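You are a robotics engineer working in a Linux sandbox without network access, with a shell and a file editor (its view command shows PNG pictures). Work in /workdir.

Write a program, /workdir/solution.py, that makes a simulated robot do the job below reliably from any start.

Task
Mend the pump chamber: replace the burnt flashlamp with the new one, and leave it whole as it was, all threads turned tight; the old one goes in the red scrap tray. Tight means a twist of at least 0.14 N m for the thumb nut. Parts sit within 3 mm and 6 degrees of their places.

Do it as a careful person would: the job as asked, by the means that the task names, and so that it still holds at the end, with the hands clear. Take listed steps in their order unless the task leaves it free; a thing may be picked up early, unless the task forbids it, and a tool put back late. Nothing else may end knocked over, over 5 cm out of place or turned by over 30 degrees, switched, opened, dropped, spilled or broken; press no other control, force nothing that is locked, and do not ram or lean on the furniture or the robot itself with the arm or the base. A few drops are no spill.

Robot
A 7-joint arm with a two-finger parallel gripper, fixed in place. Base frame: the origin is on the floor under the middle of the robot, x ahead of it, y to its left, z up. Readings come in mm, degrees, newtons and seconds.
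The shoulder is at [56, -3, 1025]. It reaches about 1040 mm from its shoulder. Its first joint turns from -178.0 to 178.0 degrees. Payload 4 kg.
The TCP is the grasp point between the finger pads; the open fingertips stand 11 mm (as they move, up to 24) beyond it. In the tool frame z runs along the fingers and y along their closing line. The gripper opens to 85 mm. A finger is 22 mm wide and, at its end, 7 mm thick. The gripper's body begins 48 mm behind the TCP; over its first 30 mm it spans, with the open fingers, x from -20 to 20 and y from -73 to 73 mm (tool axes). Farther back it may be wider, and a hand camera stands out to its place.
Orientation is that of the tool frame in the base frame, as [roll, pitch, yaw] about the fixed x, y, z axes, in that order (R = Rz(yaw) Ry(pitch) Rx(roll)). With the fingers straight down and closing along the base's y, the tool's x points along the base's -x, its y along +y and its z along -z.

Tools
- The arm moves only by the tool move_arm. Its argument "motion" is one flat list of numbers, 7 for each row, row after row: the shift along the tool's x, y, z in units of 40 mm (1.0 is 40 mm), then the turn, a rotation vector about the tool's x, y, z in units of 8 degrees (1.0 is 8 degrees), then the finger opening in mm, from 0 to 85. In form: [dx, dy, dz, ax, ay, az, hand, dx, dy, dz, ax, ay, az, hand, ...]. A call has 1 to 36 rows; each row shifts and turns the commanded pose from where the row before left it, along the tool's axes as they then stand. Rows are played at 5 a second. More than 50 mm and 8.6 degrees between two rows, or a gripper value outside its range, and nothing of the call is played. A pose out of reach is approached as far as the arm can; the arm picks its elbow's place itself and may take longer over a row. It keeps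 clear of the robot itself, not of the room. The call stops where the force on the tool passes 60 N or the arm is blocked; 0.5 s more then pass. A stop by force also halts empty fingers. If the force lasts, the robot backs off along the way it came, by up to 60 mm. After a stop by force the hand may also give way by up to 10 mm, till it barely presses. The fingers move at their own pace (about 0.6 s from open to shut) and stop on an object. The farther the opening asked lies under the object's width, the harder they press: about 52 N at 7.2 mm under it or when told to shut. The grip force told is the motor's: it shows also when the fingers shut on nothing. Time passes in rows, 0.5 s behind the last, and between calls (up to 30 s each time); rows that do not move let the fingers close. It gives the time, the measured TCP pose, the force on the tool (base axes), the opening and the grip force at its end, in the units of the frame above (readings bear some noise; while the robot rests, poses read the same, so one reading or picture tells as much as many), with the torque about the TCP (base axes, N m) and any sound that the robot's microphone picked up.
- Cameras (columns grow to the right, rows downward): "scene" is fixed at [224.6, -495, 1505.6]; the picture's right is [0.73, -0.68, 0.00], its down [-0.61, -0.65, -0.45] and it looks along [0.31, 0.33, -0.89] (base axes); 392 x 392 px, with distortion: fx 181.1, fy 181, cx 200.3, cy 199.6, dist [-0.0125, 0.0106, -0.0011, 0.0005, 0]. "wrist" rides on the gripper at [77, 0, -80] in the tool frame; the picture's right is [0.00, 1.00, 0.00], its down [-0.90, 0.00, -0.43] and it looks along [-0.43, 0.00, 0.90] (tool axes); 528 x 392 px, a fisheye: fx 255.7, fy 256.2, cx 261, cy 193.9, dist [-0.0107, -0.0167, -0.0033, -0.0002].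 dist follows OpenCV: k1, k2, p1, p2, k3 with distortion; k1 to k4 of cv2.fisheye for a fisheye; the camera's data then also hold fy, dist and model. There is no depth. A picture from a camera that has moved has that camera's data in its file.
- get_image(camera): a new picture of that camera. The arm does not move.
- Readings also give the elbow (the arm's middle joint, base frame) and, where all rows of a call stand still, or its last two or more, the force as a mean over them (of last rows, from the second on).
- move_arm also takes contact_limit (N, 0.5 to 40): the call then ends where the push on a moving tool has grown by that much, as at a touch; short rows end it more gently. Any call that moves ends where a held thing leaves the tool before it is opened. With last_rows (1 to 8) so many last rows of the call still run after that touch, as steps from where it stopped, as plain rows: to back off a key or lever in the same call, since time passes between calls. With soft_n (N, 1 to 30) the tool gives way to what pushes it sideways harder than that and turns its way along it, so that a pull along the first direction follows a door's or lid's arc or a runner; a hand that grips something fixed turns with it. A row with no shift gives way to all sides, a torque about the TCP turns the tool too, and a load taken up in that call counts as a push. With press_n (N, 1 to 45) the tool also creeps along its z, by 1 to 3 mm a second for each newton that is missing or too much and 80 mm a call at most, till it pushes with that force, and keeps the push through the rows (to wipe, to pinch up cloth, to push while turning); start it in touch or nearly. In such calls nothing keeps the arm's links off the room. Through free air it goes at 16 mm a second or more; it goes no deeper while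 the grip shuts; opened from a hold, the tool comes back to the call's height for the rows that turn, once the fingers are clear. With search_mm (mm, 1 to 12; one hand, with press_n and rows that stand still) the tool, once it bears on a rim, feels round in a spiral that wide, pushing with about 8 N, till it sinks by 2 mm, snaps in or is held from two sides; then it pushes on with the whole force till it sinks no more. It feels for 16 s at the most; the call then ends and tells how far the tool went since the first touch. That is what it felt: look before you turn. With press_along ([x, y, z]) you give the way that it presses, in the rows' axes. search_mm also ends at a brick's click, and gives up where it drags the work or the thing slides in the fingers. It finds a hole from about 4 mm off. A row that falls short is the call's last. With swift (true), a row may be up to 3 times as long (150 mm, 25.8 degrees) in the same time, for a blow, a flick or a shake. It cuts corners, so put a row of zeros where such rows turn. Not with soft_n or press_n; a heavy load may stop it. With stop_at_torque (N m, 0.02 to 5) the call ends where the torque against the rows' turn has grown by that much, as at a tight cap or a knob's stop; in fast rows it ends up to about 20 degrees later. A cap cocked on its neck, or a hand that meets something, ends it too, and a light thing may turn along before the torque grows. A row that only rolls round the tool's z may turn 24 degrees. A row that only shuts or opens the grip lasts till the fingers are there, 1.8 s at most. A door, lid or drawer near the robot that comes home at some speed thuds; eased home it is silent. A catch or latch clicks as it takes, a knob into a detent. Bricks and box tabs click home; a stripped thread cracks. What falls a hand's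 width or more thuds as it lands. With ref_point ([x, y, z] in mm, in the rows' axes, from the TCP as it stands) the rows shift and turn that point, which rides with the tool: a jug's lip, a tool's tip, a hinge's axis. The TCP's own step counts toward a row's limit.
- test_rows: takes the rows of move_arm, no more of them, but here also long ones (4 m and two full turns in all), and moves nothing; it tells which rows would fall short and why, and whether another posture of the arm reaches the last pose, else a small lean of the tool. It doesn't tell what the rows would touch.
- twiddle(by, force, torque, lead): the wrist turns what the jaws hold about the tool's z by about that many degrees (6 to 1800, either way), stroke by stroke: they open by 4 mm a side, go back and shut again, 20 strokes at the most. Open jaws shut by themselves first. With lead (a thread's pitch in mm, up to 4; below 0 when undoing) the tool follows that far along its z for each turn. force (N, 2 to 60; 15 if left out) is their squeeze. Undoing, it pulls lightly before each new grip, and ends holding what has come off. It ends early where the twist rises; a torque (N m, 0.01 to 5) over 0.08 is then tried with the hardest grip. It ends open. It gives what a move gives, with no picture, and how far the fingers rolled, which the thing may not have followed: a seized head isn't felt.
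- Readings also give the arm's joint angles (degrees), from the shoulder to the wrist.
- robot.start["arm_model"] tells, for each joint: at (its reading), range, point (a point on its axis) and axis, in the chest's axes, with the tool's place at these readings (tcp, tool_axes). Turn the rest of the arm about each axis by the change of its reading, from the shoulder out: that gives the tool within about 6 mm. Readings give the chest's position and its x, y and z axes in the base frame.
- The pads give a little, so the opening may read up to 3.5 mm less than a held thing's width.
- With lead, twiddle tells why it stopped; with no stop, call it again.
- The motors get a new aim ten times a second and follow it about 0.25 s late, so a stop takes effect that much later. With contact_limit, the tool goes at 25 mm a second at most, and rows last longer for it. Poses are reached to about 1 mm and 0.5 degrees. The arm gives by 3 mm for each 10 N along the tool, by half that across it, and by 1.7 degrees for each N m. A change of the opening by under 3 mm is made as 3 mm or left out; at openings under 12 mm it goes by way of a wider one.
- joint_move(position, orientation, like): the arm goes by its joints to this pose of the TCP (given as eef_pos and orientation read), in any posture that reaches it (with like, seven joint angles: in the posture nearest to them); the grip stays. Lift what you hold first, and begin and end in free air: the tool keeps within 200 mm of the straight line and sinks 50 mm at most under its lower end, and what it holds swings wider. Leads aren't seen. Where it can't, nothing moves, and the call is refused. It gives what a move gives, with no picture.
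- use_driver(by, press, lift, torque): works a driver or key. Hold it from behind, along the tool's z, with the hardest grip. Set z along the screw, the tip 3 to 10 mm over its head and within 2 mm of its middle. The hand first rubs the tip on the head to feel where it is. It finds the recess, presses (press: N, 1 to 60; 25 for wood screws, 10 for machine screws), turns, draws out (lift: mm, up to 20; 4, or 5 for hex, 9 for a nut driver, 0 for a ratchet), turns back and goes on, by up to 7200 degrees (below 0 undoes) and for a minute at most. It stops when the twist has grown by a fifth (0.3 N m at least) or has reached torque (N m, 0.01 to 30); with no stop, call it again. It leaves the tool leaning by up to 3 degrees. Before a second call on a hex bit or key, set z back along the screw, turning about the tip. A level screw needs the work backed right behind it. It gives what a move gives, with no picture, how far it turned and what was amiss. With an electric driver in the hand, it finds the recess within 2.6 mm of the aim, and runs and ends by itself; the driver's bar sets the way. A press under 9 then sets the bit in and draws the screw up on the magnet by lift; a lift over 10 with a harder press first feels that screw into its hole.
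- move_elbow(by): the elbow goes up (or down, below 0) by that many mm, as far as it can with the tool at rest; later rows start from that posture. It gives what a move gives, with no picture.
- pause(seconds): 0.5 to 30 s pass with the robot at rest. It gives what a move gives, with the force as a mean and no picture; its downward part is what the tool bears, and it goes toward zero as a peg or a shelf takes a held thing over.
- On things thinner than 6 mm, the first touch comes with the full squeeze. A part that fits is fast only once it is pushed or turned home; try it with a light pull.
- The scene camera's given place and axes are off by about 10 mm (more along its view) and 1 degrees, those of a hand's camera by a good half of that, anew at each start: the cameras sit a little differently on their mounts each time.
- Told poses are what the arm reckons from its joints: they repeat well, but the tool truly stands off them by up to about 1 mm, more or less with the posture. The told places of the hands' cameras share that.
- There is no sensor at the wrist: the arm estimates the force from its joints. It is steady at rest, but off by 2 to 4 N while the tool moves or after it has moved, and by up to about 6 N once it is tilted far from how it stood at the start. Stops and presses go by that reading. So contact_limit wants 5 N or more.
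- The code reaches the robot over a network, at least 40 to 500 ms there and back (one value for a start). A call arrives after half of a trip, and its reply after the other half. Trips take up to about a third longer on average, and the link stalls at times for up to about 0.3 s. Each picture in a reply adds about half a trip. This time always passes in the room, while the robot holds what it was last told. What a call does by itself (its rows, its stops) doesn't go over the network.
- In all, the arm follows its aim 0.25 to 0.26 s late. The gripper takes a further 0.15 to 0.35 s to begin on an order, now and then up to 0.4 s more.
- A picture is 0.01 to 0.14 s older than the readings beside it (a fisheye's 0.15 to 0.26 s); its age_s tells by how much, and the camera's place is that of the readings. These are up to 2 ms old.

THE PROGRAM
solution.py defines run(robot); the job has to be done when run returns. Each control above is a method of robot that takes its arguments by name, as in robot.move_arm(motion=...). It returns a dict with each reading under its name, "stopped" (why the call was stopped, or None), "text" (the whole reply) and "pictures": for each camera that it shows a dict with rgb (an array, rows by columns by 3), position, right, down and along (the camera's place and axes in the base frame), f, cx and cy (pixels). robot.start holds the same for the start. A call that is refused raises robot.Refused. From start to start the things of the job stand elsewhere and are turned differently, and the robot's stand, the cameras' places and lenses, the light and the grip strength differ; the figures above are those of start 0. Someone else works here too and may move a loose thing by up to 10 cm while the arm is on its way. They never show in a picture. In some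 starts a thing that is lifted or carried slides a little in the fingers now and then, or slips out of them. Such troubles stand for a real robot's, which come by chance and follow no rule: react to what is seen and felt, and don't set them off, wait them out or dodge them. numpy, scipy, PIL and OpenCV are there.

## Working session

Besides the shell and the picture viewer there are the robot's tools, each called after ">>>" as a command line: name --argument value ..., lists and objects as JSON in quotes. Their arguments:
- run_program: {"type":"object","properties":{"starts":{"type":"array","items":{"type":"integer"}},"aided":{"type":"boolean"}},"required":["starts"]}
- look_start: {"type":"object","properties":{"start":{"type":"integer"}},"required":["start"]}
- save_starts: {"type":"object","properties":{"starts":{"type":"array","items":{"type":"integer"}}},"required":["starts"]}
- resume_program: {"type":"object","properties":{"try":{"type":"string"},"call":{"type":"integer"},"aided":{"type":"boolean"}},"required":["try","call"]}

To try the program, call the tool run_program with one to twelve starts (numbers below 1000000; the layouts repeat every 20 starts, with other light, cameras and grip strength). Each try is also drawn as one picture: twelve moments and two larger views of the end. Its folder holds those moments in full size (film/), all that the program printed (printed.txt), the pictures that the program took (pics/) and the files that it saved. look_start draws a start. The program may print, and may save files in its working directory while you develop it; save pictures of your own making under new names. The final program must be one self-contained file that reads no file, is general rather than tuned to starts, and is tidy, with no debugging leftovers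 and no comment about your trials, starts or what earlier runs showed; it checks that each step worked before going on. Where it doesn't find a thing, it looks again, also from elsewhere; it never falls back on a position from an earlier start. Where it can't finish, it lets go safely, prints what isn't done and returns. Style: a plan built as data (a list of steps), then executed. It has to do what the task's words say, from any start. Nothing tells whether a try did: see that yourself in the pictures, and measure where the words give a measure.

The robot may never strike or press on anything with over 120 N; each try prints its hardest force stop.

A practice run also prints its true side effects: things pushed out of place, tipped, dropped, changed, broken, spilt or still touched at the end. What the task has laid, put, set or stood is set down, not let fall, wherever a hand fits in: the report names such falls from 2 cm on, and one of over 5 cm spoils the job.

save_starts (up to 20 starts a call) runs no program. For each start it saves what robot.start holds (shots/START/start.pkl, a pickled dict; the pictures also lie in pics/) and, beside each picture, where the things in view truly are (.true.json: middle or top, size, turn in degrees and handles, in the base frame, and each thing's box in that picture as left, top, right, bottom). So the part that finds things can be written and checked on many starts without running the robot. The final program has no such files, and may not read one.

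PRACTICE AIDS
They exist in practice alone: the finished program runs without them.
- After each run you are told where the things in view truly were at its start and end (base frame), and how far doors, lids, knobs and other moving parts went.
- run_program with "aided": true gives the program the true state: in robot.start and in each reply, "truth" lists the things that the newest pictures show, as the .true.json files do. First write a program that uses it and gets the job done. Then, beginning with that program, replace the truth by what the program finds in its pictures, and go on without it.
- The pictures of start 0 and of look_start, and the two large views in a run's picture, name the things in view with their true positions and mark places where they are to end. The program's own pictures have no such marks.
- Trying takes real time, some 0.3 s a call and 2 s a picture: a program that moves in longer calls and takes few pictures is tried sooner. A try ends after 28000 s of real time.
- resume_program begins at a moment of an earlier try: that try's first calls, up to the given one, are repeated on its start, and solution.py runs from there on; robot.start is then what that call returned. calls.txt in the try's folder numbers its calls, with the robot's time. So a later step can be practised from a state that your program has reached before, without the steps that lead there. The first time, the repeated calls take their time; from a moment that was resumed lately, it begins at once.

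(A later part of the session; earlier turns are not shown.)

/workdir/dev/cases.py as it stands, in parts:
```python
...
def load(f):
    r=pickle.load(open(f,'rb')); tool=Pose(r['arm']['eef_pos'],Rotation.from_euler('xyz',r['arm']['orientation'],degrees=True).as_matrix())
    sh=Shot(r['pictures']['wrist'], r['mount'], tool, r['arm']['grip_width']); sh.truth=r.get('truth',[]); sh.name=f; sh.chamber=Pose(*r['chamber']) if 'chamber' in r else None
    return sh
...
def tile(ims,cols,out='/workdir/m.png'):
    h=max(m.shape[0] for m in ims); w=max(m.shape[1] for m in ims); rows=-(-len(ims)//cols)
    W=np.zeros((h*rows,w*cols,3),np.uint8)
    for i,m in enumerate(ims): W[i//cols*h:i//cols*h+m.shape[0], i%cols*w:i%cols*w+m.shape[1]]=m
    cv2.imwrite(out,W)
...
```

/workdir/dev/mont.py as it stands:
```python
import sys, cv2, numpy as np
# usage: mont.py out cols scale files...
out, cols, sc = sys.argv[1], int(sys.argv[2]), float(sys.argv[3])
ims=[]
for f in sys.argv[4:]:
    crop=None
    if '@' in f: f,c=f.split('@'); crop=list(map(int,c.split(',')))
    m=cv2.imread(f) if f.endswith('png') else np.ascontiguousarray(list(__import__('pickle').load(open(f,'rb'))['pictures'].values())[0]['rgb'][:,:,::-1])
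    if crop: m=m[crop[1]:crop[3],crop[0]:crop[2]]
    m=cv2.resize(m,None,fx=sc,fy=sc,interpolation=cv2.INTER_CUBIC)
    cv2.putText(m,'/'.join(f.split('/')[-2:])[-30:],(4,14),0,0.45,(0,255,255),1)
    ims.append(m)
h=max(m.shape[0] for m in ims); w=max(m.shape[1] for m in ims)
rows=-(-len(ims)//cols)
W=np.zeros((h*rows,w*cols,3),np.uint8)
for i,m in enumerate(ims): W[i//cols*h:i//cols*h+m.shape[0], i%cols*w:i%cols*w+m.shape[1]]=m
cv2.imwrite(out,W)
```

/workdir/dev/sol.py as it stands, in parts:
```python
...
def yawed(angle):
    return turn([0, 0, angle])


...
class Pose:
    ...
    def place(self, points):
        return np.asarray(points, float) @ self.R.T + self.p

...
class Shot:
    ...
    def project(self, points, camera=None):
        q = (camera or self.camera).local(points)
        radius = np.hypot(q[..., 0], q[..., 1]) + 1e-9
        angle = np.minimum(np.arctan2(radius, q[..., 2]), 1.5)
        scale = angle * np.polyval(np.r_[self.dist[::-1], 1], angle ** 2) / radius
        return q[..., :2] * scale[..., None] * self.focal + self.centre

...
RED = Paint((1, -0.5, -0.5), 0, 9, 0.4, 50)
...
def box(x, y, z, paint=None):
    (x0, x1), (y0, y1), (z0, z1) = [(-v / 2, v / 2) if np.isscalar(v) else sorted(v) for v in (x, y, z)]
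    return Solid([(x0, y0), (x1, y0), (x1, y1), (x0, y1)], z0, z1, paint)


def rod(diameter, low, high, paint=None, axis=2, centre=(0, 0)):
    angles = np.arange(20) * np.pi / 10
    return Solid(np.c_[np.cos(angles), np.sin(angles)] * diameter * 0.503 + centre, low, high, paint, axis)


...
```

```bash
cd /workdir && awk '/STEP put_on-rightclip/{f=1} f' runs/016_start79/log.txt | grep -v "^  fit .*identify\|^  fit .*weigh\|^  pic\|views_round" | cut -c1-260 | sed -n 176,260p | grep -n "" | sed -n 1,75p | cut -c1-220
```

```text
1:        truth ('reflector hood', (485.0, 30.0, 921.0), -100.0, 0)
2:  fit fetch.approach.confirm.fit share 0.94 step [0.0 0.2 0.4 0.0 0.0 0.0] at [505.2 104.4 915.8] yaw 65.7 
3:    fetch.approach.go.follow 1351.9 [484.6 114.4 1003.7] [179.9 15.2 155.5] F [2 0 0] w 34.6 0.0  
4:    travel.cross_to.go.follow 1353.3 [484.3 114.1 1039.4] [179.9 15.2 155.4] F [0 0 -2] w 34.6 0.1  
5:    look_from.travel.cross_to.follow 1361.2 [487.0 75.2 1036.4] [-180.0 0.0 -121.6] F [1 1 0] w 34.6 0.1  
6:    look_from.travel.cross_to.follow 1366.6 [535.7 86.2 1036.4] [179.6 0.0 -31.6] F [1 2 0] w 85.1 0.1  
7:    look_from.travel.cross_to.follow 1370.3 [524.1 133.8 1037.5] [180.0 -0.1 58.1] F [2 1 -0] w 85.1 0.0  
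8:    look_from.travel.cross_to.follow 1374.0 [475.1 123.3 1036.4] [179.7 0.1 148.3] F [2 2 -1] w 85.1 0.1  
9:    approach.travel.cross_to.follow 1402.6 [473.2 36.8 1038.1] [-179.7 -44.9 64.8] F [0 2 -1] w 85.1 0.0  
10:    fetch.approach.travel.set_fingers 1404.0 [473.2 37.0 1038.1] [-179.7 -44.9 64.9] F [0 2 -1] w 48.3 0.2  
11:    approach.travel.go.follow 1405.3 [472.9 38.3 993.1] [-179.8 -45.0 65.2] F [0 1 -1] w 48.3 0.0  
12:  fit fetch.approach.confirm.fit share 1.00 step [-1.2 0.0 -0.1 0.0 0.0 0.5] at [503.7 103.4 918.7] yaw 65.8 
13:    fetch.approach.go.follow 1406.8 [483.8 58.9 965.9] [179.6 -44.7 66.3] F [1 2 0] w 48.3 0.1  
14:  fit fetch.approach.confirm.fit share 1.00 step [0.5 -0.4 -0.1 0.0 0.0 -0.3] at [504.3 103.8 918.6] yaw 65.6 
15:    fetch.approach.go.follow 1410.1 [495.6 82.8 942.6] [179.4 -45.1 65.5] F [-0 1 1] w 48.3 0.0 stopped in row 11: the force on the tool changed by as much as was asked; the commanded po 
16:        truth ('reflector hood', (484.0, 30.0, 921.0), -100.0, 0)
17:  fit fetch.approach.confirm.fit share 0.53 step [0.3 0.2 -0.1 0.0 0.0 -0.5] at [504.2 104.1 918.5] yaw 65.0 
18:    fetch.approach.go.follow 1412.4 [482.1 52.7 974.9] [179.4 -45.1 65.5] F [2 1 0] w 48.3 0.1  
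19:    travel.cross_to.go.follow 1413.8 [482.8 52.9 1038.4] [179.4 -45.0 65.5] F [1 2 -2] w 48.3 0.1  
20:    look_from.travel.cross_to.follow 1420.0 [485.0 74.0 1036.5] [-179.7 0.1 -121.9] F [2 0 -1] w 48.3 0.0  
21:    look_from.travel.cross_to.follow 1425.0 [534.9 85.7 1037.3] [179.8 0.1 -31.5] F [1 1 -1] w 85.1 0.0  
22:    look_from.travel.cross_to.follow 1428.7 [522.2 133.8 1037.2] [179.9 0.0 58.0] F [1 1 -1] w 85.1 0.1  
23:    look_from.travel.cross_to.follow 1432.5 [474.7 122.3 1036.9] [179.9 0.0 148.3] F [2 1 -1] w 85.1 0.0  
24:    approach.travel.cross_to.follow 1464.3 [504.1 105.3 1036.8] [179.9 -0.2 -24.3] F [0 -0 -1] w 85.1 0.1  
25:    fetch.approach.travel.set_fingers 1465.7 [504.1 105.2 1036.8] [179.9 -0.2 -24.3] F [0 -0 -1] w 34.6 0.0  
26:    approach.travel.go.follow 1466.8 [504.9 104.6 1019.7] [-179.8 0.3 -24.7] F [0 0 -1] w 34.6 0.0  
27:  fit fetch.approach.confirm.fit share 0.66 step [-0.2 0.9 0.1 0.0 0.0 0.7] at [503.4 105.0 914.9] yaw 66.2 
28:    fetch.approach.go.follow 1468.3 [502.5 104.9 984.8] [179.9 -0.1 -23.8] F [1 1 0] w 34.6 0.0  
29:  fit fetch.approach.confirm.fit share 0.82 step [0.0 -0.1 0.2 0.0 0.0 -0.4] at [503.5 105.0 915.1] yaw 65.9 
30:    fetch.approach.go.follow 1471.1 [504.1 105.4 958.9] [179.8 -0.2 -23.8] F [0 1 -0] w 34.6 0.0 stopped in row 8: the force on the tool changed by as much as was asked; the commanded pos 
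31:  fit fetch.approach.confirm.fit share 0.61 step [-0.4 0.0 0.2 0.0 0.0 -0.6] at [503.3 104.6 915.3] yaw 65.3 
32:    fetch.approach.go.follow 1473.4 [503.7 104.8 1005.0] [179.9 -0.2 -23.8] F [2 0 -1] w 34.6 0.0  
33:    travel.cross_to.go.follow 1474.6 [503.8 105.5 1037.2] [179.9 -0.2 -23.8] F [1 -0 -0] w 34.6 0.1  
34:    look_from.travel.cross_to.follow 1478.1 [485.0 74.1 1036.5] [179.7 0.2 -121.8] F [1 -0 -0] w 34.6 0.2  
35:    look_from.travel.cross_to.follow 1483.5 [533.4 86.4 1036.8] [179.7 0.1 -31.8] F [0 0 -0] w 85.1 0.2  
36:    look_from.travel.cross_to.follow 1487.2 [520.9 134.8 1036.5] [179.8 0.1 58.6] F [2 -0 0] w 85.1 0.0  
37:    look_from.travel.cross_to.follow 1490.9 [473.6 122.5 1037.4] [-180.0 0.1 148.1] F [2 1 -2] w 85.1 0.1  
38:    approach.travel.cross_to.follow 1521.2 [479.6 116.3 1038.4] [179.8 14.8 155.2] F [1 -0 -2] w 85.1 0.1  
39:    fetch.approach.travel.set_fingers 1522.6 [479.7 116.3 1038.3] [179.9 14.8 155.2] F [1 -0 -2] w 33.4 0.0  
40:    approach.travel.go.follow 1523.8 [479.0 116.1 1015.8] [-179.9 15.2 155.2] F [1 0 -1] w 33.4 0.1  
41:  fit fetch.approach.confirm.fit share 0.97 step [0.3 -1.5 0.2 0.0 0.0 0.9] at [505.6 104.4 915.0] yaw 66.2 
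42:    fetch.approach.go.follow 1525.3 [489.7 112.0 982.5] [179.9 14.7 156.5] F [1 -0 -0] w 33.4 0.2  
43:  fit fetch.approach.confirm.fit share 0.96 step [-0.0 0.3 0.3 0.0 0.0 -0.5] at [505.3 104.5 915.3] yaw 65.7 
44:    fetch.approach.go.follow 1528.6 [498.8 106.1 939.4] [-179.8 15.2 155.6] F [2 1 0] w 33.4 0.0  
45:        truth ('reflector hood', (484.0, 28.0, 921.0), -100.0, 0)
46:  fit fetch.approach.confirm.fit share 0.91 step [0.8 -0.5 0.6 0.0 0.0 -0.0] at [506.1 105.0 915.9] yaw 65.7 
47:    put_on.fetch.pick_up.set_fingers 1530.5 [499.6 106.7 939.3] [-179.8 15.2 155.6] F [2 0 1] w 17.9 40.2  
48:    fetch.pick_up.go.follow 1531.8 [499.4 106.9 948.9] [-179.8 15.2 155.6] F [2 -0 -2] w 17.9 40.7  
49:    set_down.cross_to.go.follow 1554.1 [499.4 106.6 989.0] [-179.8 15.2 155.6] F [0 -1 -0] w 17.9 41.4  
50:    set_aside.set_down.cross_to.follow 1559.6 [492.4 -209.8 980.6] [-179.9 15.0 -17.6] F [-0 1 -1] w 17.9 41.2  ['out of reach, approached as far as the arm can: row 23 (row 23: joint 1 at its end (1 is at the shoulde
51:    set_aside.set_down.cross_to.follow 1560.6 [492.4 -209.8 980.5] [-179.9 15.0 -17.5] F [-0 1 -1] w 17.9 40.2  ['out of reach, approached as far as the arm can: row 1 (row 1: joint 1 at its end (1 is at the shoulder)
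52:    set_aside.set_down.cross_to.follow 1561.5 [492.8 -210.6 979.7] [179.8 14.6 -18.1] F [0 2 -0] w 17.9 40.8  ['out of reach, approached as far as the arm can: row 1 (row 1: joint 1 at its end (1 is at the shoulder); 
53:!!! TROUBLE put_on-rightclip a place is out of reach
54:    set_aside.set_down.cross_to.follow 1580.7 [492.9 -210.7 980.2] [179.8 14.6 -18.6] F [0 2 -0] w 17.9 41.1  ['out of reach, approached as far as the arm can: row 1 (row 1: joint 1 at its end (1 is at the shoulder); 
55:    set_aside.set_down.cross_to.follow 1581.6 [493.6 -210.9 980.3] [179.8 14.6 -18.6] F [0 2 -0] w 17.9 40.8  ['out of reach, approached as far as the arm can: row 1 (row 1: joint 1 at its end (1 is at the shoulder); 
56:    set_aside.set_down.cross_to.follow 1582.5 [494.4 -211.5 980.8] [179.8 14.6 -19.1] F [1 1 -0] w 17.9 40.6  ['out of reach, approached as far as the arm can: row 1 (row 1: joint 1 at its end (1 is at the shoulder); 
57:!!! TROUBLE put_on-rightclip a place is out of reach
58:    set_aside.set_down.cross_to.follow 1599.5 [494.2 -211.1 980.9] [179.8 14.6 -19.1] F [1 1 -0] w 17.9 40.7  ['out of reach, approached as far as the arm can: row 1 (row 1: joint 1 at its end (1 is at the shoulder); 
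59:    set_aside.set_down.cross_to.follow 1600.5 [494.7 -211.9 980.8] [179.5 14.2 -19.7] F [1 1 -1] w 17.9 40.2  ['out of reach, approached as far as the arm can: row 1 (row 1: joint 1 at its end (1 is at the shoulder); 
60:    set_aside.set_down.cross_to.follow 1601.4 [495.4 -211.2 981.4] [179.4 14.2 -19.7] F [0 1 -1] w 17.9 41.2  ['out of reach, approached as far as the arm can: row 1 (row 1: joint 1 at its end (1 is at the shoulder); 
61:!!! TROUBLE put_on-rightclip a place is out of reach
62:    set_aside.set_down.cross_to.follow 1621.5 [494.8 -212.1 981.1] [179.2 14.0 -20.6] F [1 1 -0] w 17.9 40.5  ['out of reach, approached as far as the arm can: row 1 (row 1: joint 1 at its end (1 is at the shoulder); 
63:    set_aside.set_down.cross_to.follow 1622.5 [494.9 -212.5 980.8] [179.2 14.1 -21.0] F [1 1 -1] w 17.9 40.7  ['out of reach, approached as far as the arm can: row 1 (row 1: joint 1 at its end (1 is at the shoulder); 
64:    set_aside.set_down.cross_to.follow 1623.4 [495.3 -212.2 981.1] [179.2 14.0 -21.0] F [1 1 -1] w 17.9 41.0  ['out of reach, approached as far as the arm can: row 1 (row 1: joint 1 at its end (1 is at the shoulder); 
65:!!! TROUBLE put_on-rightclip a place is out of reach
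66:=== STEP lambda
67:    set_aside.set_down.cross_to.follow 1640.0 [495.7 -213.0 981.0] [178.9 13.7 -21.6] F [1 2 -1] w 17.9 40.8  ['out of reach, approached as far as the arm can: row 1 (row 1: joint 1 at its end (1 is at the shoulder); 
68:    set_aside.set_down.cross_to.follow 1641.0 [496.4 -212.5 981.8] [178.9 13.7 -21.6] F [1 1 -1] w 17.9 41.1  ['out of reach, approached as far as the arm can: row 1 (row 1: joint 1 at its end (1 is at the shoulder); 
69:    set_aside.set_down.cross_to.follow 1641.9 [496.5 -213.6 981.7] [178.9 13.7 -22.1] F [1 1 -1] w 17.9 40.5  ['out of reach, approached as far as the arm can: row 1 (row 1: joint 1 at its end (1 is at the shoulder); 
70:!!! TROUBLE lambda a place is out of reach
71:    set_aside.set_down.cross_to.follow 1662.2 [496.3 -213.2 981.2] [178.9 13.7 -22.1] F [1 1 -1] w 17.9 40.6  ['out of reach, approached as far as the arm can: row 1 (row 1: joint 1 at its end (1 is at the shoulder); 
72:    set_aside.set_down.cross_to.follow 1663.5 [497.3 -213.4 981.6] [178.7 13.4 -22.6] F [1 1 -0] w 17.9 40.6  ['out of reach, approached as far as the arm can: row 1 (row 1: joint 1 at its end (1 is at the shoulder); 
73:    set_aside.set_down.cross_to.follow 1664.4 [497.6 -213.3 981.6] [178.7 13.4 -22.6] F [1 1 -0] w 17.9 40.7  ['out of reach, approached as far as the arm can: row 1 (row 1: joint 1 at its end (1 is at the shoulder); 
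74:!!! TROUBLE lambda a place is out of reach
75:    set_aside.set_down.cross_to.follow 1682.8 [497.9 -214.4 981.6] [178.7 13.4 -23.1] F [1 1 -0] w 17.9 40.8  ['out of reach, approached as far as the arm can: row 1 (row 1: joint 1 at its end (1 is at the shoulder); 
```

```bash
cd /workdir && grep -m2 "joint 1 at its end" runs/016_start79/log.txt | cut -c150-500; python - <<'EOF'
import pickle,glob,numpy as np
for f in sorted(glob.glob('/workdir/runs/016_start79/*.pkl'))[::4]:
    r=pickle.load(open(f,'rb')); a=r['arm']
    print(f.split('/')[-1][:50].ljust(50), np.round(a['joint angles']).astype(int), np.round(a['elbow']).astype(int))
EOF
python - <<'EOF'
import pickle
s=pickle.load(open('/workdir/shots/0/start.pkl','rb'))
for j in s['arm_model']['joints'] if isinstance(s['arm_model'],dict) and 'joints' in s['arm_model'] else [s['arm_model']]: print(j)
EOF
```

```text
the arm can: row 23 (row 23: joint 1 at its end (1 is at the shoulder); short by 14.0 mm and 8.0 degrees)']
the arm can: row 1 (row 1: joint 1 at its end (1 is at the shoulder); short by 13.0 mm and 7.0 degrees)']
001_measure_chamber_measure_chamber-spot_chamber.p [-25  -9 -16  94  -7  70  10] [  -1   22 1441]
005_measure_chamber_measure_chamber.pkl            [-15  24 -31  78  12  81 -16] [ 221  -49 1411]
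009_measure_chamber_measure_chamber.pkl            [-16  -2 -23 121   8  26 -14] [  42   -1 1445]
013_find_tray_find_level-survey-view_from_above-lo [-13 -10  -7 102  -2  63   3] [ -14   12 1439]
017_take_off-rightnut_take_off-fetch-approach-conf [  0  27  12  68  -5  85 -79] [ 250   -4 1400]
021_take_off-rightnut_take_off-set_aside-set_down- [ -9  20   7  96  -3  64 -73] [ 206  -29 1419]
025_take_off-leftnut_take_off-fetch-approach-confi [  17   30    3   74   -2   76 -104] [ 265   58 1388]
029_take_off-cover_take_off-fetch-approach-confirm [ 12  27  13  72  -6  82 -90] [ 250   34 1399]
033_take_off-cover_take_off-set_aside-set_down-che [ 17  11  12 113  -3  56 -93] [ 142   19 1437]
037_take_off-hood_take_off-fetch-approach-confirm. [ 12  30  13  82  -7  69 -88] [ 265   40 1390]
041_take_off-leftclip_take_off-fetch-approach-conf [ 19  28  13  71  -6  82 -97] [ 251   61 1395]
045_take_off-leftclip_take_off-set_aside-set_down- [  7  18  16  97  -5  66 -80] [ 191   11 1424]
049_take_off-rightclip_take_off-fetch-approach-con [  7  29  16  81  -8  70 -80] [ 267   19 1391]
053_scrap-burntlamp_scrap-fetch-approach-confirm.p [ 14  27  16  75  -7  79 -88] [ 251   41 1398]
057_scrap-burntlamp_scrap.pkl                      [-17  38  17  67 -10  76 -49] [ 309  -83 1353]
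061_put_on-newlamp_put_on-fetch-approach-confirm.p [-19  23  23  94  -9  65 -57] [ 216  -60 1411]
065_put_on-newlamp_put_on-is_seated.pkl            [ 13  28  15  75  -7  78 -88] [ 253   40 1397]
069_put_on-rightclip_put_on-fetch-pick_up.pkl      [  26   23   12   99   -5   58 -103] [ 213   70 1410]
073_put_on-rightclip_search-find_loose-views_round [-10  19 -34  86  11  78 121] [ 191  -28 1424]
077_put_on-rightclip_search-find_loose-views_round [   0   18  -14   86    4   76 -136] [ 191   -6 1424]
081_put_on-rightclip_put_on-fetch-approach-confirm [-77  48 -83 114   8  40  65] [ 121 -300 1313]
085_put_on-rightclip_search-find_loose-views_round [-142  -32 -126   76  -26   84  -18] [ 228  153 1379]
089_put_on-rightclip_put_on-fetch-approach-confirm [-163  -32 -119  115  -69   86  141] [ 275   81 1378]
093_put_on-rightclip_search-find_loose-views_round [-134  -34 -122   76  -28   86   68] [ 214  181 1372]
097_put_on-rightclip_put_on-fetch-approach-confirm [-162  -34 -123  117  -73   82  143] [ 287   89 1368]
101_put_on-rightclip_search-find_loose-views_round [-139  -21 -140   86  -14   78  148] [ 168  116 1415]
105_put_on-rightclip_search-find_loose-views_round [-127  -51  -78   85  -51  102  -81] [ 249  272 1285]
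109_put_on-rightclip_put_on-fetch-approach-confirm [-166  -29 -119  114  -65   88  139] [ 258   65 1390]
113_put_on-rightclip_search-find_loose-views_round [-134  -43 -100   75  -42   94   -6] [ 252  221 1327]
117_put_on-rightclip_put_on-fetch-approach-confirm [-130  -19 -139  103   -4   51  147] [ 137  117 1422]
121_put_on-rightclip_search-find_loose-views_round [-134  -34 -122   75  -28   86   68] [ 214  180 1373]
125_put_on-rightclip_put_on-fetch-approach-confirm [-127  -44 -103   89  -43   82    2] [ 228  242 1325]
129_put_on-rightclip_search-find_loose-views_round [-140  -22 -140   86  -14   78  148] [ 170  116 1415]
133_put_on-rightclip_search-find_loose-views_round [-127  -52  -77   85  -52  103  -81] [ 251  273 1282]
137_put_on-rightclip_put_on-fetch-approach-confirm [-166  -29 -118  114  -65   88  140] [ 259   67 1390]
141_put_on-rightclip_search-find_loose-views_round [-134  -42 -102   76  -41   93   -6] [ 247  216 1334]
145_put_on-rightclip_put_on-fetch-approach-confirm [-132  -18 -141  103   -4   51  146] [ 138  113 1423]
149_put_on-rightclip_search-find_loose-views_round [-134  -33 -122   76  -28   86   68] [ 214  180 1373]
153_put_on-rightclip_put_on-fetch-approach-confirm [-162  -35 -122  118  -74   82  142] [ 286   91 1368]
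157_put_on-rightclip_search-find_loose-views_round [-139  -21 -140   86  -14   78  148] [ 167  115 1415]
161_put_on-rightclip_search-find_loose-views_round [-127  -52  -77   86  -52  103  -80] [ 253  273 1280]
165_put_on-rightclip_put_on-fetch-approach-confirm [-127  -16 -138  100   -1   56  143] [ 117  103 1429]
{'at': [-53.65, 3.26, 0.67, 83.13, -0.03, 93.52, -125.61], 'range': [[-175.0, 175.0], [-126.0, 126.0], [-175.0, 175.0], [2.0, 145.0], [-175.0, 175.0], [-117.0, 117.0], [-175.0, 175.0]], 'point': [[60.0, 0.0, -128.4], [55.7, -3.2, 0.0], [57.6, -16.6, 210.0], [69.9, -22.5, 420.1], [196.4, -187.7, 433.2], [258.2, -273.5, 439.9], [258.5, -273.6, 272.4]], 'axis': [[0.0, 0.0, 1.0], [0.8054, 0.5927, 0.0], [-0.0337, 0.0458, -0.9984], [0.8123, 0.5833, -0.0007], [-0.5822, 0.8106, -0.063], [0.8123, 0.5833, -0.0001], [-0.0008, 0.0013, 1.0]], 'slides': [False, False, False, False, False, False, False], 'tcp': [258.6, -273.8, 130.4], 'tool_axes': [[-1.0, -0.0012, -0.0008], [-0.0012, 1.0, -0.0013], [0.0008, -0.0013, -1.0]]}
```

```bash
cd /workdir && grep -c views_round runs/016_start*/log.txt | tr '\n' ' '; ls runs/016_start77/*views_round* | head -4; python dev/mont.py m.png 2 1.4 $(ls runs/016_start77/*views_round* | head -2) $(ls runs/016_start79/*views_round* | sed -n '1p;4p')
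```

```text
runs/016_start61/log.txt:0 runs/016_start62/log.txt:0 runs/016_start63/log.txt:0 runs/016_start64/log.txt:0 runs/016_start66/log.txt:5 runs/016_start67/log.txt:9 runs/016_start68/log.txt:0 runs/016_start71/log.txt:0 runs/016_start72/log.txt:0 runs/016_start74/log.txt:0 runs/016_start77/log.txt:225 runs/016_start79/log.txt:70 runs/016_start77/051_take_off-rightclip_search-find_loose-views_round-look_from.pkl
runs/016_start77/052_take_off-rightclip_search-find_loose-views_round-look_from.pkl
runs/016_start77/053_take_off-rightclip_search-find_loose-views_round-look_from.pkl
runs/016_start77/054_take_off-rightclip_search-find_loose-views_round-look_from.pkl
```

View /workdir/m.png

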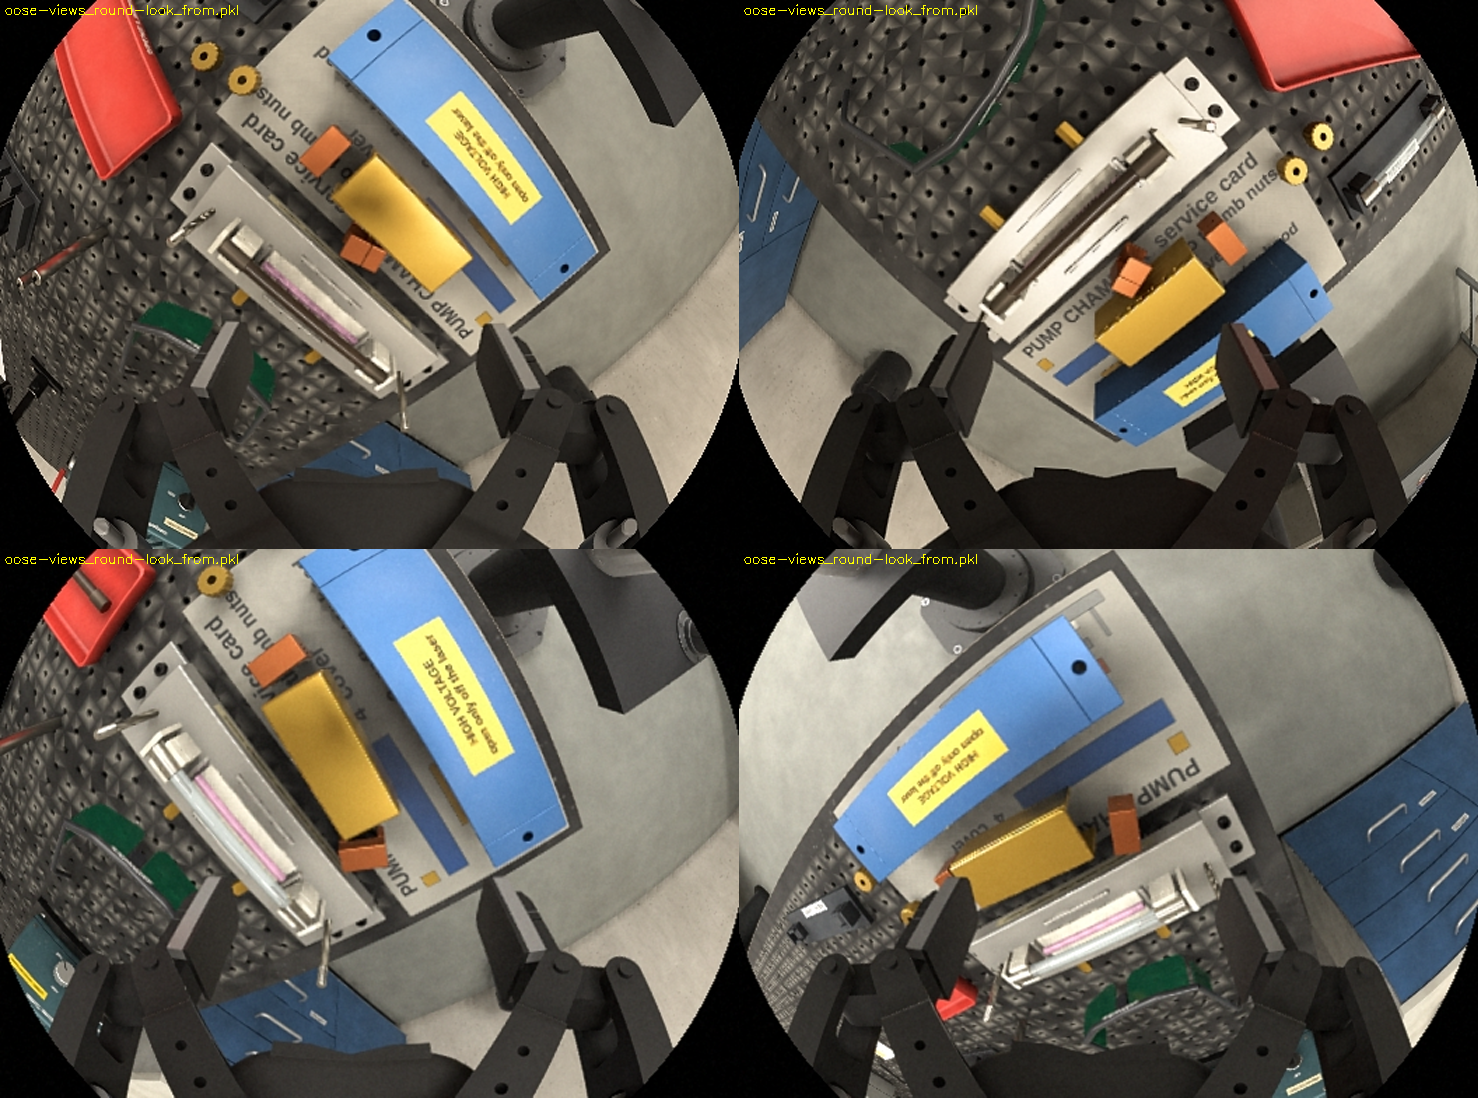

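```bash
cd /workdir/dev && cat > w1.py <<'EOF'
from cases import *
fs=sorted(glob.glob('/workdir/runs/016_start77/*views_round*'))[:4]+sorted(glob.glob('/workdir/runs/016_start79/*views_round*'))[:4]
B=[box(232,76,(-50,-24),RED),box(292,50,(-50,-42),RED),box((55,81),22,(-24,-2),RED),box((-81,-55),22,(-24,-2),RED),rod(6,-24,47,RED,centre=(99,0)),rod(6,-24,47,RED,centre=(-99,0))]
ims=[]
for f in [fs[i] for i in (0,1,6,7)]:
    sh=load(f); ch=sh.chamber
    im=cv2.resize(np.clip(sh.rgb[:,:,::-1],0,255).astype(np.uint8),None,fx=3,fy=3,interpolation=cv2.INTER_CUBIC)
    for s in B:
        for a,b,_,_ in s.edges:
            p=sh.project(ch.place(np.linspace(s.points[a],s.points[b],20)))*3+1
            cv2.polylines(im,[p.round().astype(np.int32)],False,(0,255,0),1)
    c=(sh.project(ch.p)*3).astype(int); c=np.clip(c,[400,350],[1584-400,1176-350])
    ims.append(im[c[1]-350:c[1]+350,c[0]-400:c[0]+400])
tile(ims,2)
EOF
python w1.py
```

```text
(no output)
```

View /workdir/m.png

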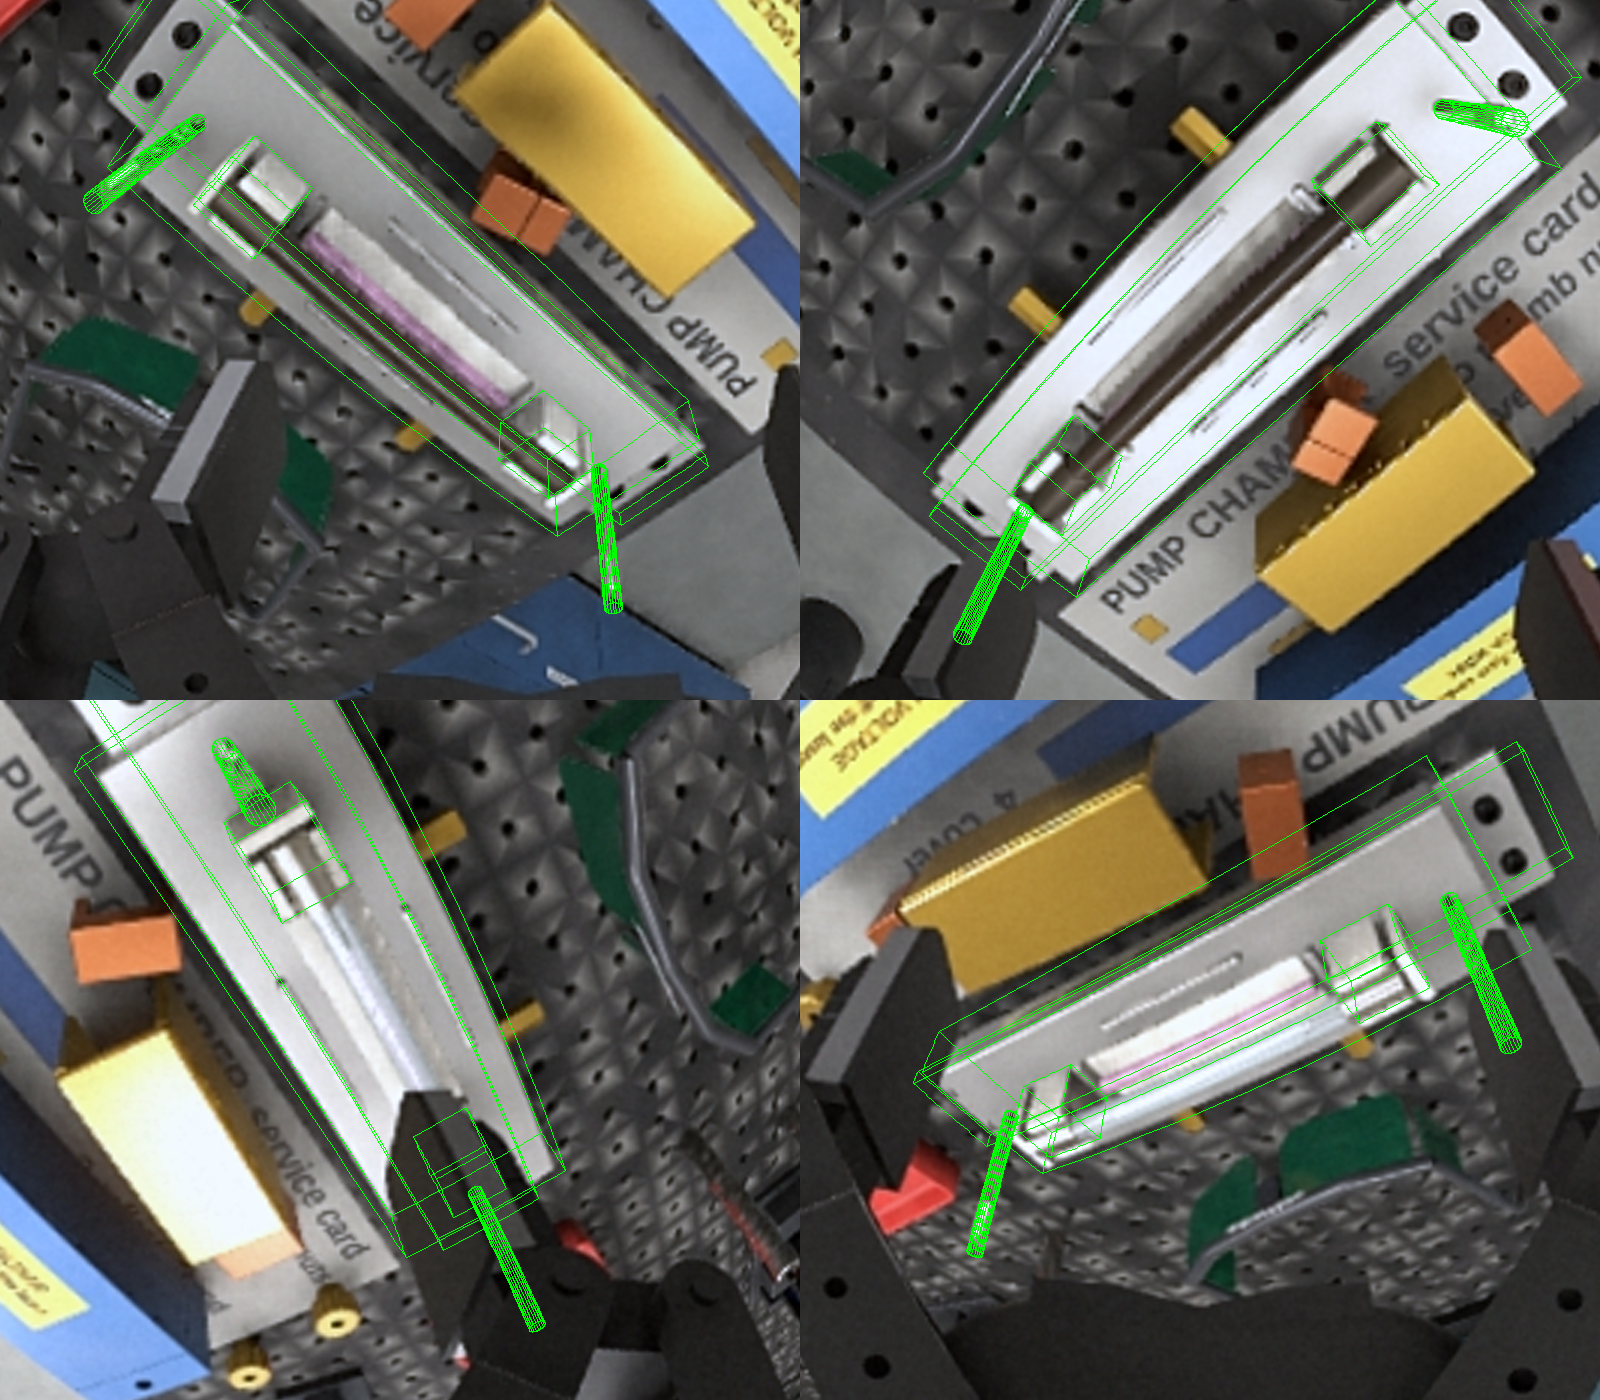

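```bash
cd /workdir/dev && sed -i 's/^B=.*/B=[box(227,68,(-50,-24),RED),box(276,48,(-50,-42),RED),box((55,82),24,(-24,3),RED),box((-82,-55),24,(-24,3),RED),box(94,22,(-24,-14),RED)]/' w1.py && sed -i 's/(0,1,6,7)/(2,3,4,5)/' w1.py && python w1.py
```

```text
(no output)
```

View /workdir/m.png

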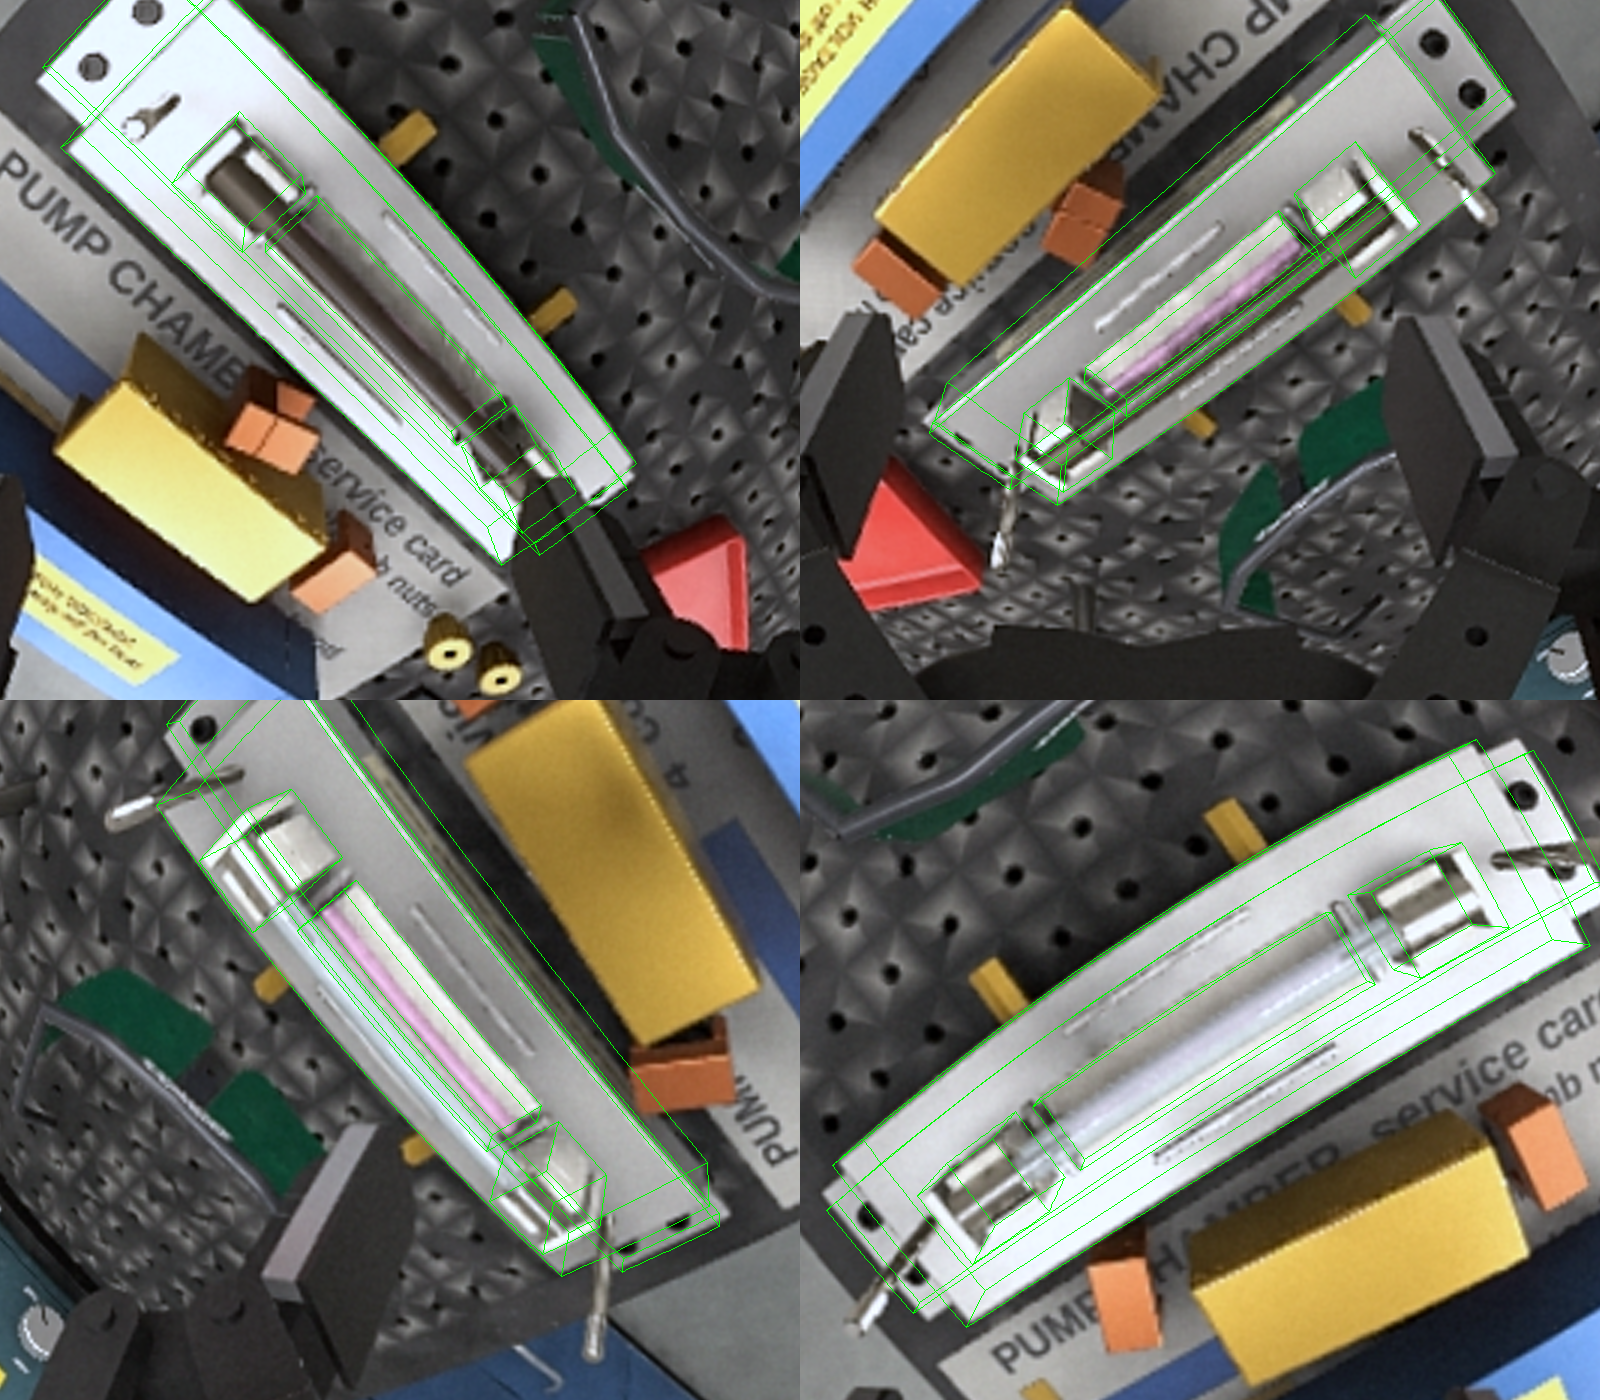

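```bash
cd /workdir && python - <<'EOF'
import pickle,glob,numpy as np
for d in sorted(glob.glob('/workdir/runs/01[46]_start*')):
    J=np.array([pickle.load(open(f,'rb'))['arm']['joint angles'] for f in sorted(glob.glob(d+'/*.pkl'))])
    print(d[-11:], len(J), 'J3 calib %4.0f..%4.0f'%(J[:12,2].min(),J[:12,2].max()), 'later %4.0f..%4.0f'%(J[16:,2].min(),J[16:,2].max()) if len(J)>17 else '', 'end',np.round(J[-1]).astype(int), 'J2min %.0f'%J[:,1].min())
EOF
cd dev && cat > w2.py <<'EOF'
from cases import *
ims=[]
for d in ('016_start61','016_start72'):
  fs=sorted(glob.glob(f'/workdir/runs/{d}/*.pkl'))
  a=[f for f in fs if 'put_on-newlamp' in f][0]; b=[f for f in fs if 'check_scrap' in f][0]; c=[f for f in fs if 'find_new_lamp' in f][-1]
  t=[t for f in fs for t in load(f).truth if t['name']=='lamp rest'][0]; P=Pose([*t['centre'][:2],900],yawed(t['yaw']))
  B=[box(170,50,(0,6),RED),box((55,75),26,(0,29),RED),box((-75,-55),26,(0,29),RED)]
  for f in (a,b,c):
    sh=load(f)
    im=cv2.resize(np.clip(sh.rgb[:,:,::-1]*1.6,0,255).astype(np.uint8),None,fx=3,fy=3,interpolation=cv2.INTER_CUBIC)
    for s in B:
        for i,k,_,_ in s.edges:
            p=sh.project(P.place(np.linspace(s.points[i],s.points[k],20)))*3+1
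            cv2.polylines(im,[p.round().astype(np.int32)],False,(0,255,0),1)
    c_=(sh.project(P.p)*3).astype(int); c_=np.clip(c_,[270,330],[1584-270,1176-330])
    ims.append(im[c_[1]-330:c_[1]+330,c_[0]-270:c_[0]+270])
tile(ims,3)
EOF
python w2.py
```

```text
014_start60 107 J3 calib  -46..  -8 later  -56..  34 end [  8 -22   5 110   4  67  -5] J2min -22
014_start62 145 J3 calib  -33..   6 later  -39..  43 end [ 15 -14  22 104  10  65 -10] J2min -29
014_start64 190 J3 calib  -43..  -4 later  -41..  52 end [ 24 -16  18 105   9  65  -9] J2min -27
014_start65 107 J3 calib  -35..   2 later  -34..  21 end [ -8  -7   0 100   0  62   0] J2min -9
014_start70 113 J3 calib  -41..  -4 later  -55..  55 end [ 29 -24  16 109  13  70 -16] J2min -29
014_start72 166 J3 calib  -44..  -7 later  -33..  26 end [ -7  -6 -16  98  -3  63   4] J2min -9
014_start73 110 J3 calib  -33..   8 later  -60..  29 end [ -8 -20   5 108   4  67  -4] J2min -20
014_start75 106 J3 calib  -70.. -15 later  -97..  42 end [ 30 -28   4 112   5  71  -7] J2min -28
014_start76 106 J3 calib  -56.. -16 later  -74..  66 end [ 37 -29  12 112  14  73 -20] J2min -29
014_start78 111 J3 calib  -38..   2 later  -40..  23 end [ -5 -14   2 105   1  64  -1] J2min -14
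016_start61 110 J3 calib  -38..   3 later  -39..  25 end [ -5 -14   2 105   2  64  -2] J2min -14
016_start62 106 J3 calib  -32..   8 later  -40..  26 end [ -9 -13   5 103   2  64  -2] J2min -13
016_start63 106 J3 calib  -34..   5 later  -83..  46 end [  0 -27   9 111  10  71 -13] J2min -27
016_start64 110 J3 calib  -43..  -4 later  -41..  25 end [  1 -14   2 104   1  65  -1] J2min -14
016_start66 114 J3 calib  -35..   2 later  -34..  33 end [ -7  -7   0 100   1  62  -1] J2min -9
016_start67 120 J3 calib  -37..   2 later  -39..  40 end [ -6 -14   2 104   1  65   0] J2min -14
016_start68 107 J3 calib  -52.. -11 later  -83..  52 end [ 22 -29  10 112  11  72 -16] J2min -29
016_start71 113 J3 calib  -36..   0 later  -33..  23 end [ -2  -8  -1 100   0  62   0] J2min -9
016_start72 113 J3 calib  -44..  -7 later  -34..  27 end [ 8 -6 -3 98  0 63  0] J2min -9
016_start74 108 J3 calib  -58.. -16 later  -86..  68 end [ 35 -29  11 112  13  73 -18] J2min -29
016_start77 359 J3 calib  -37..   0 later  -42..  36 end [-19  -7 -15  99  -3  63   3] J2min -9
016_start79 168 J3 calib  -52.. -11 later -144..  23 end [-91 -39 -33 107 -44  95  60] J2min -52
```

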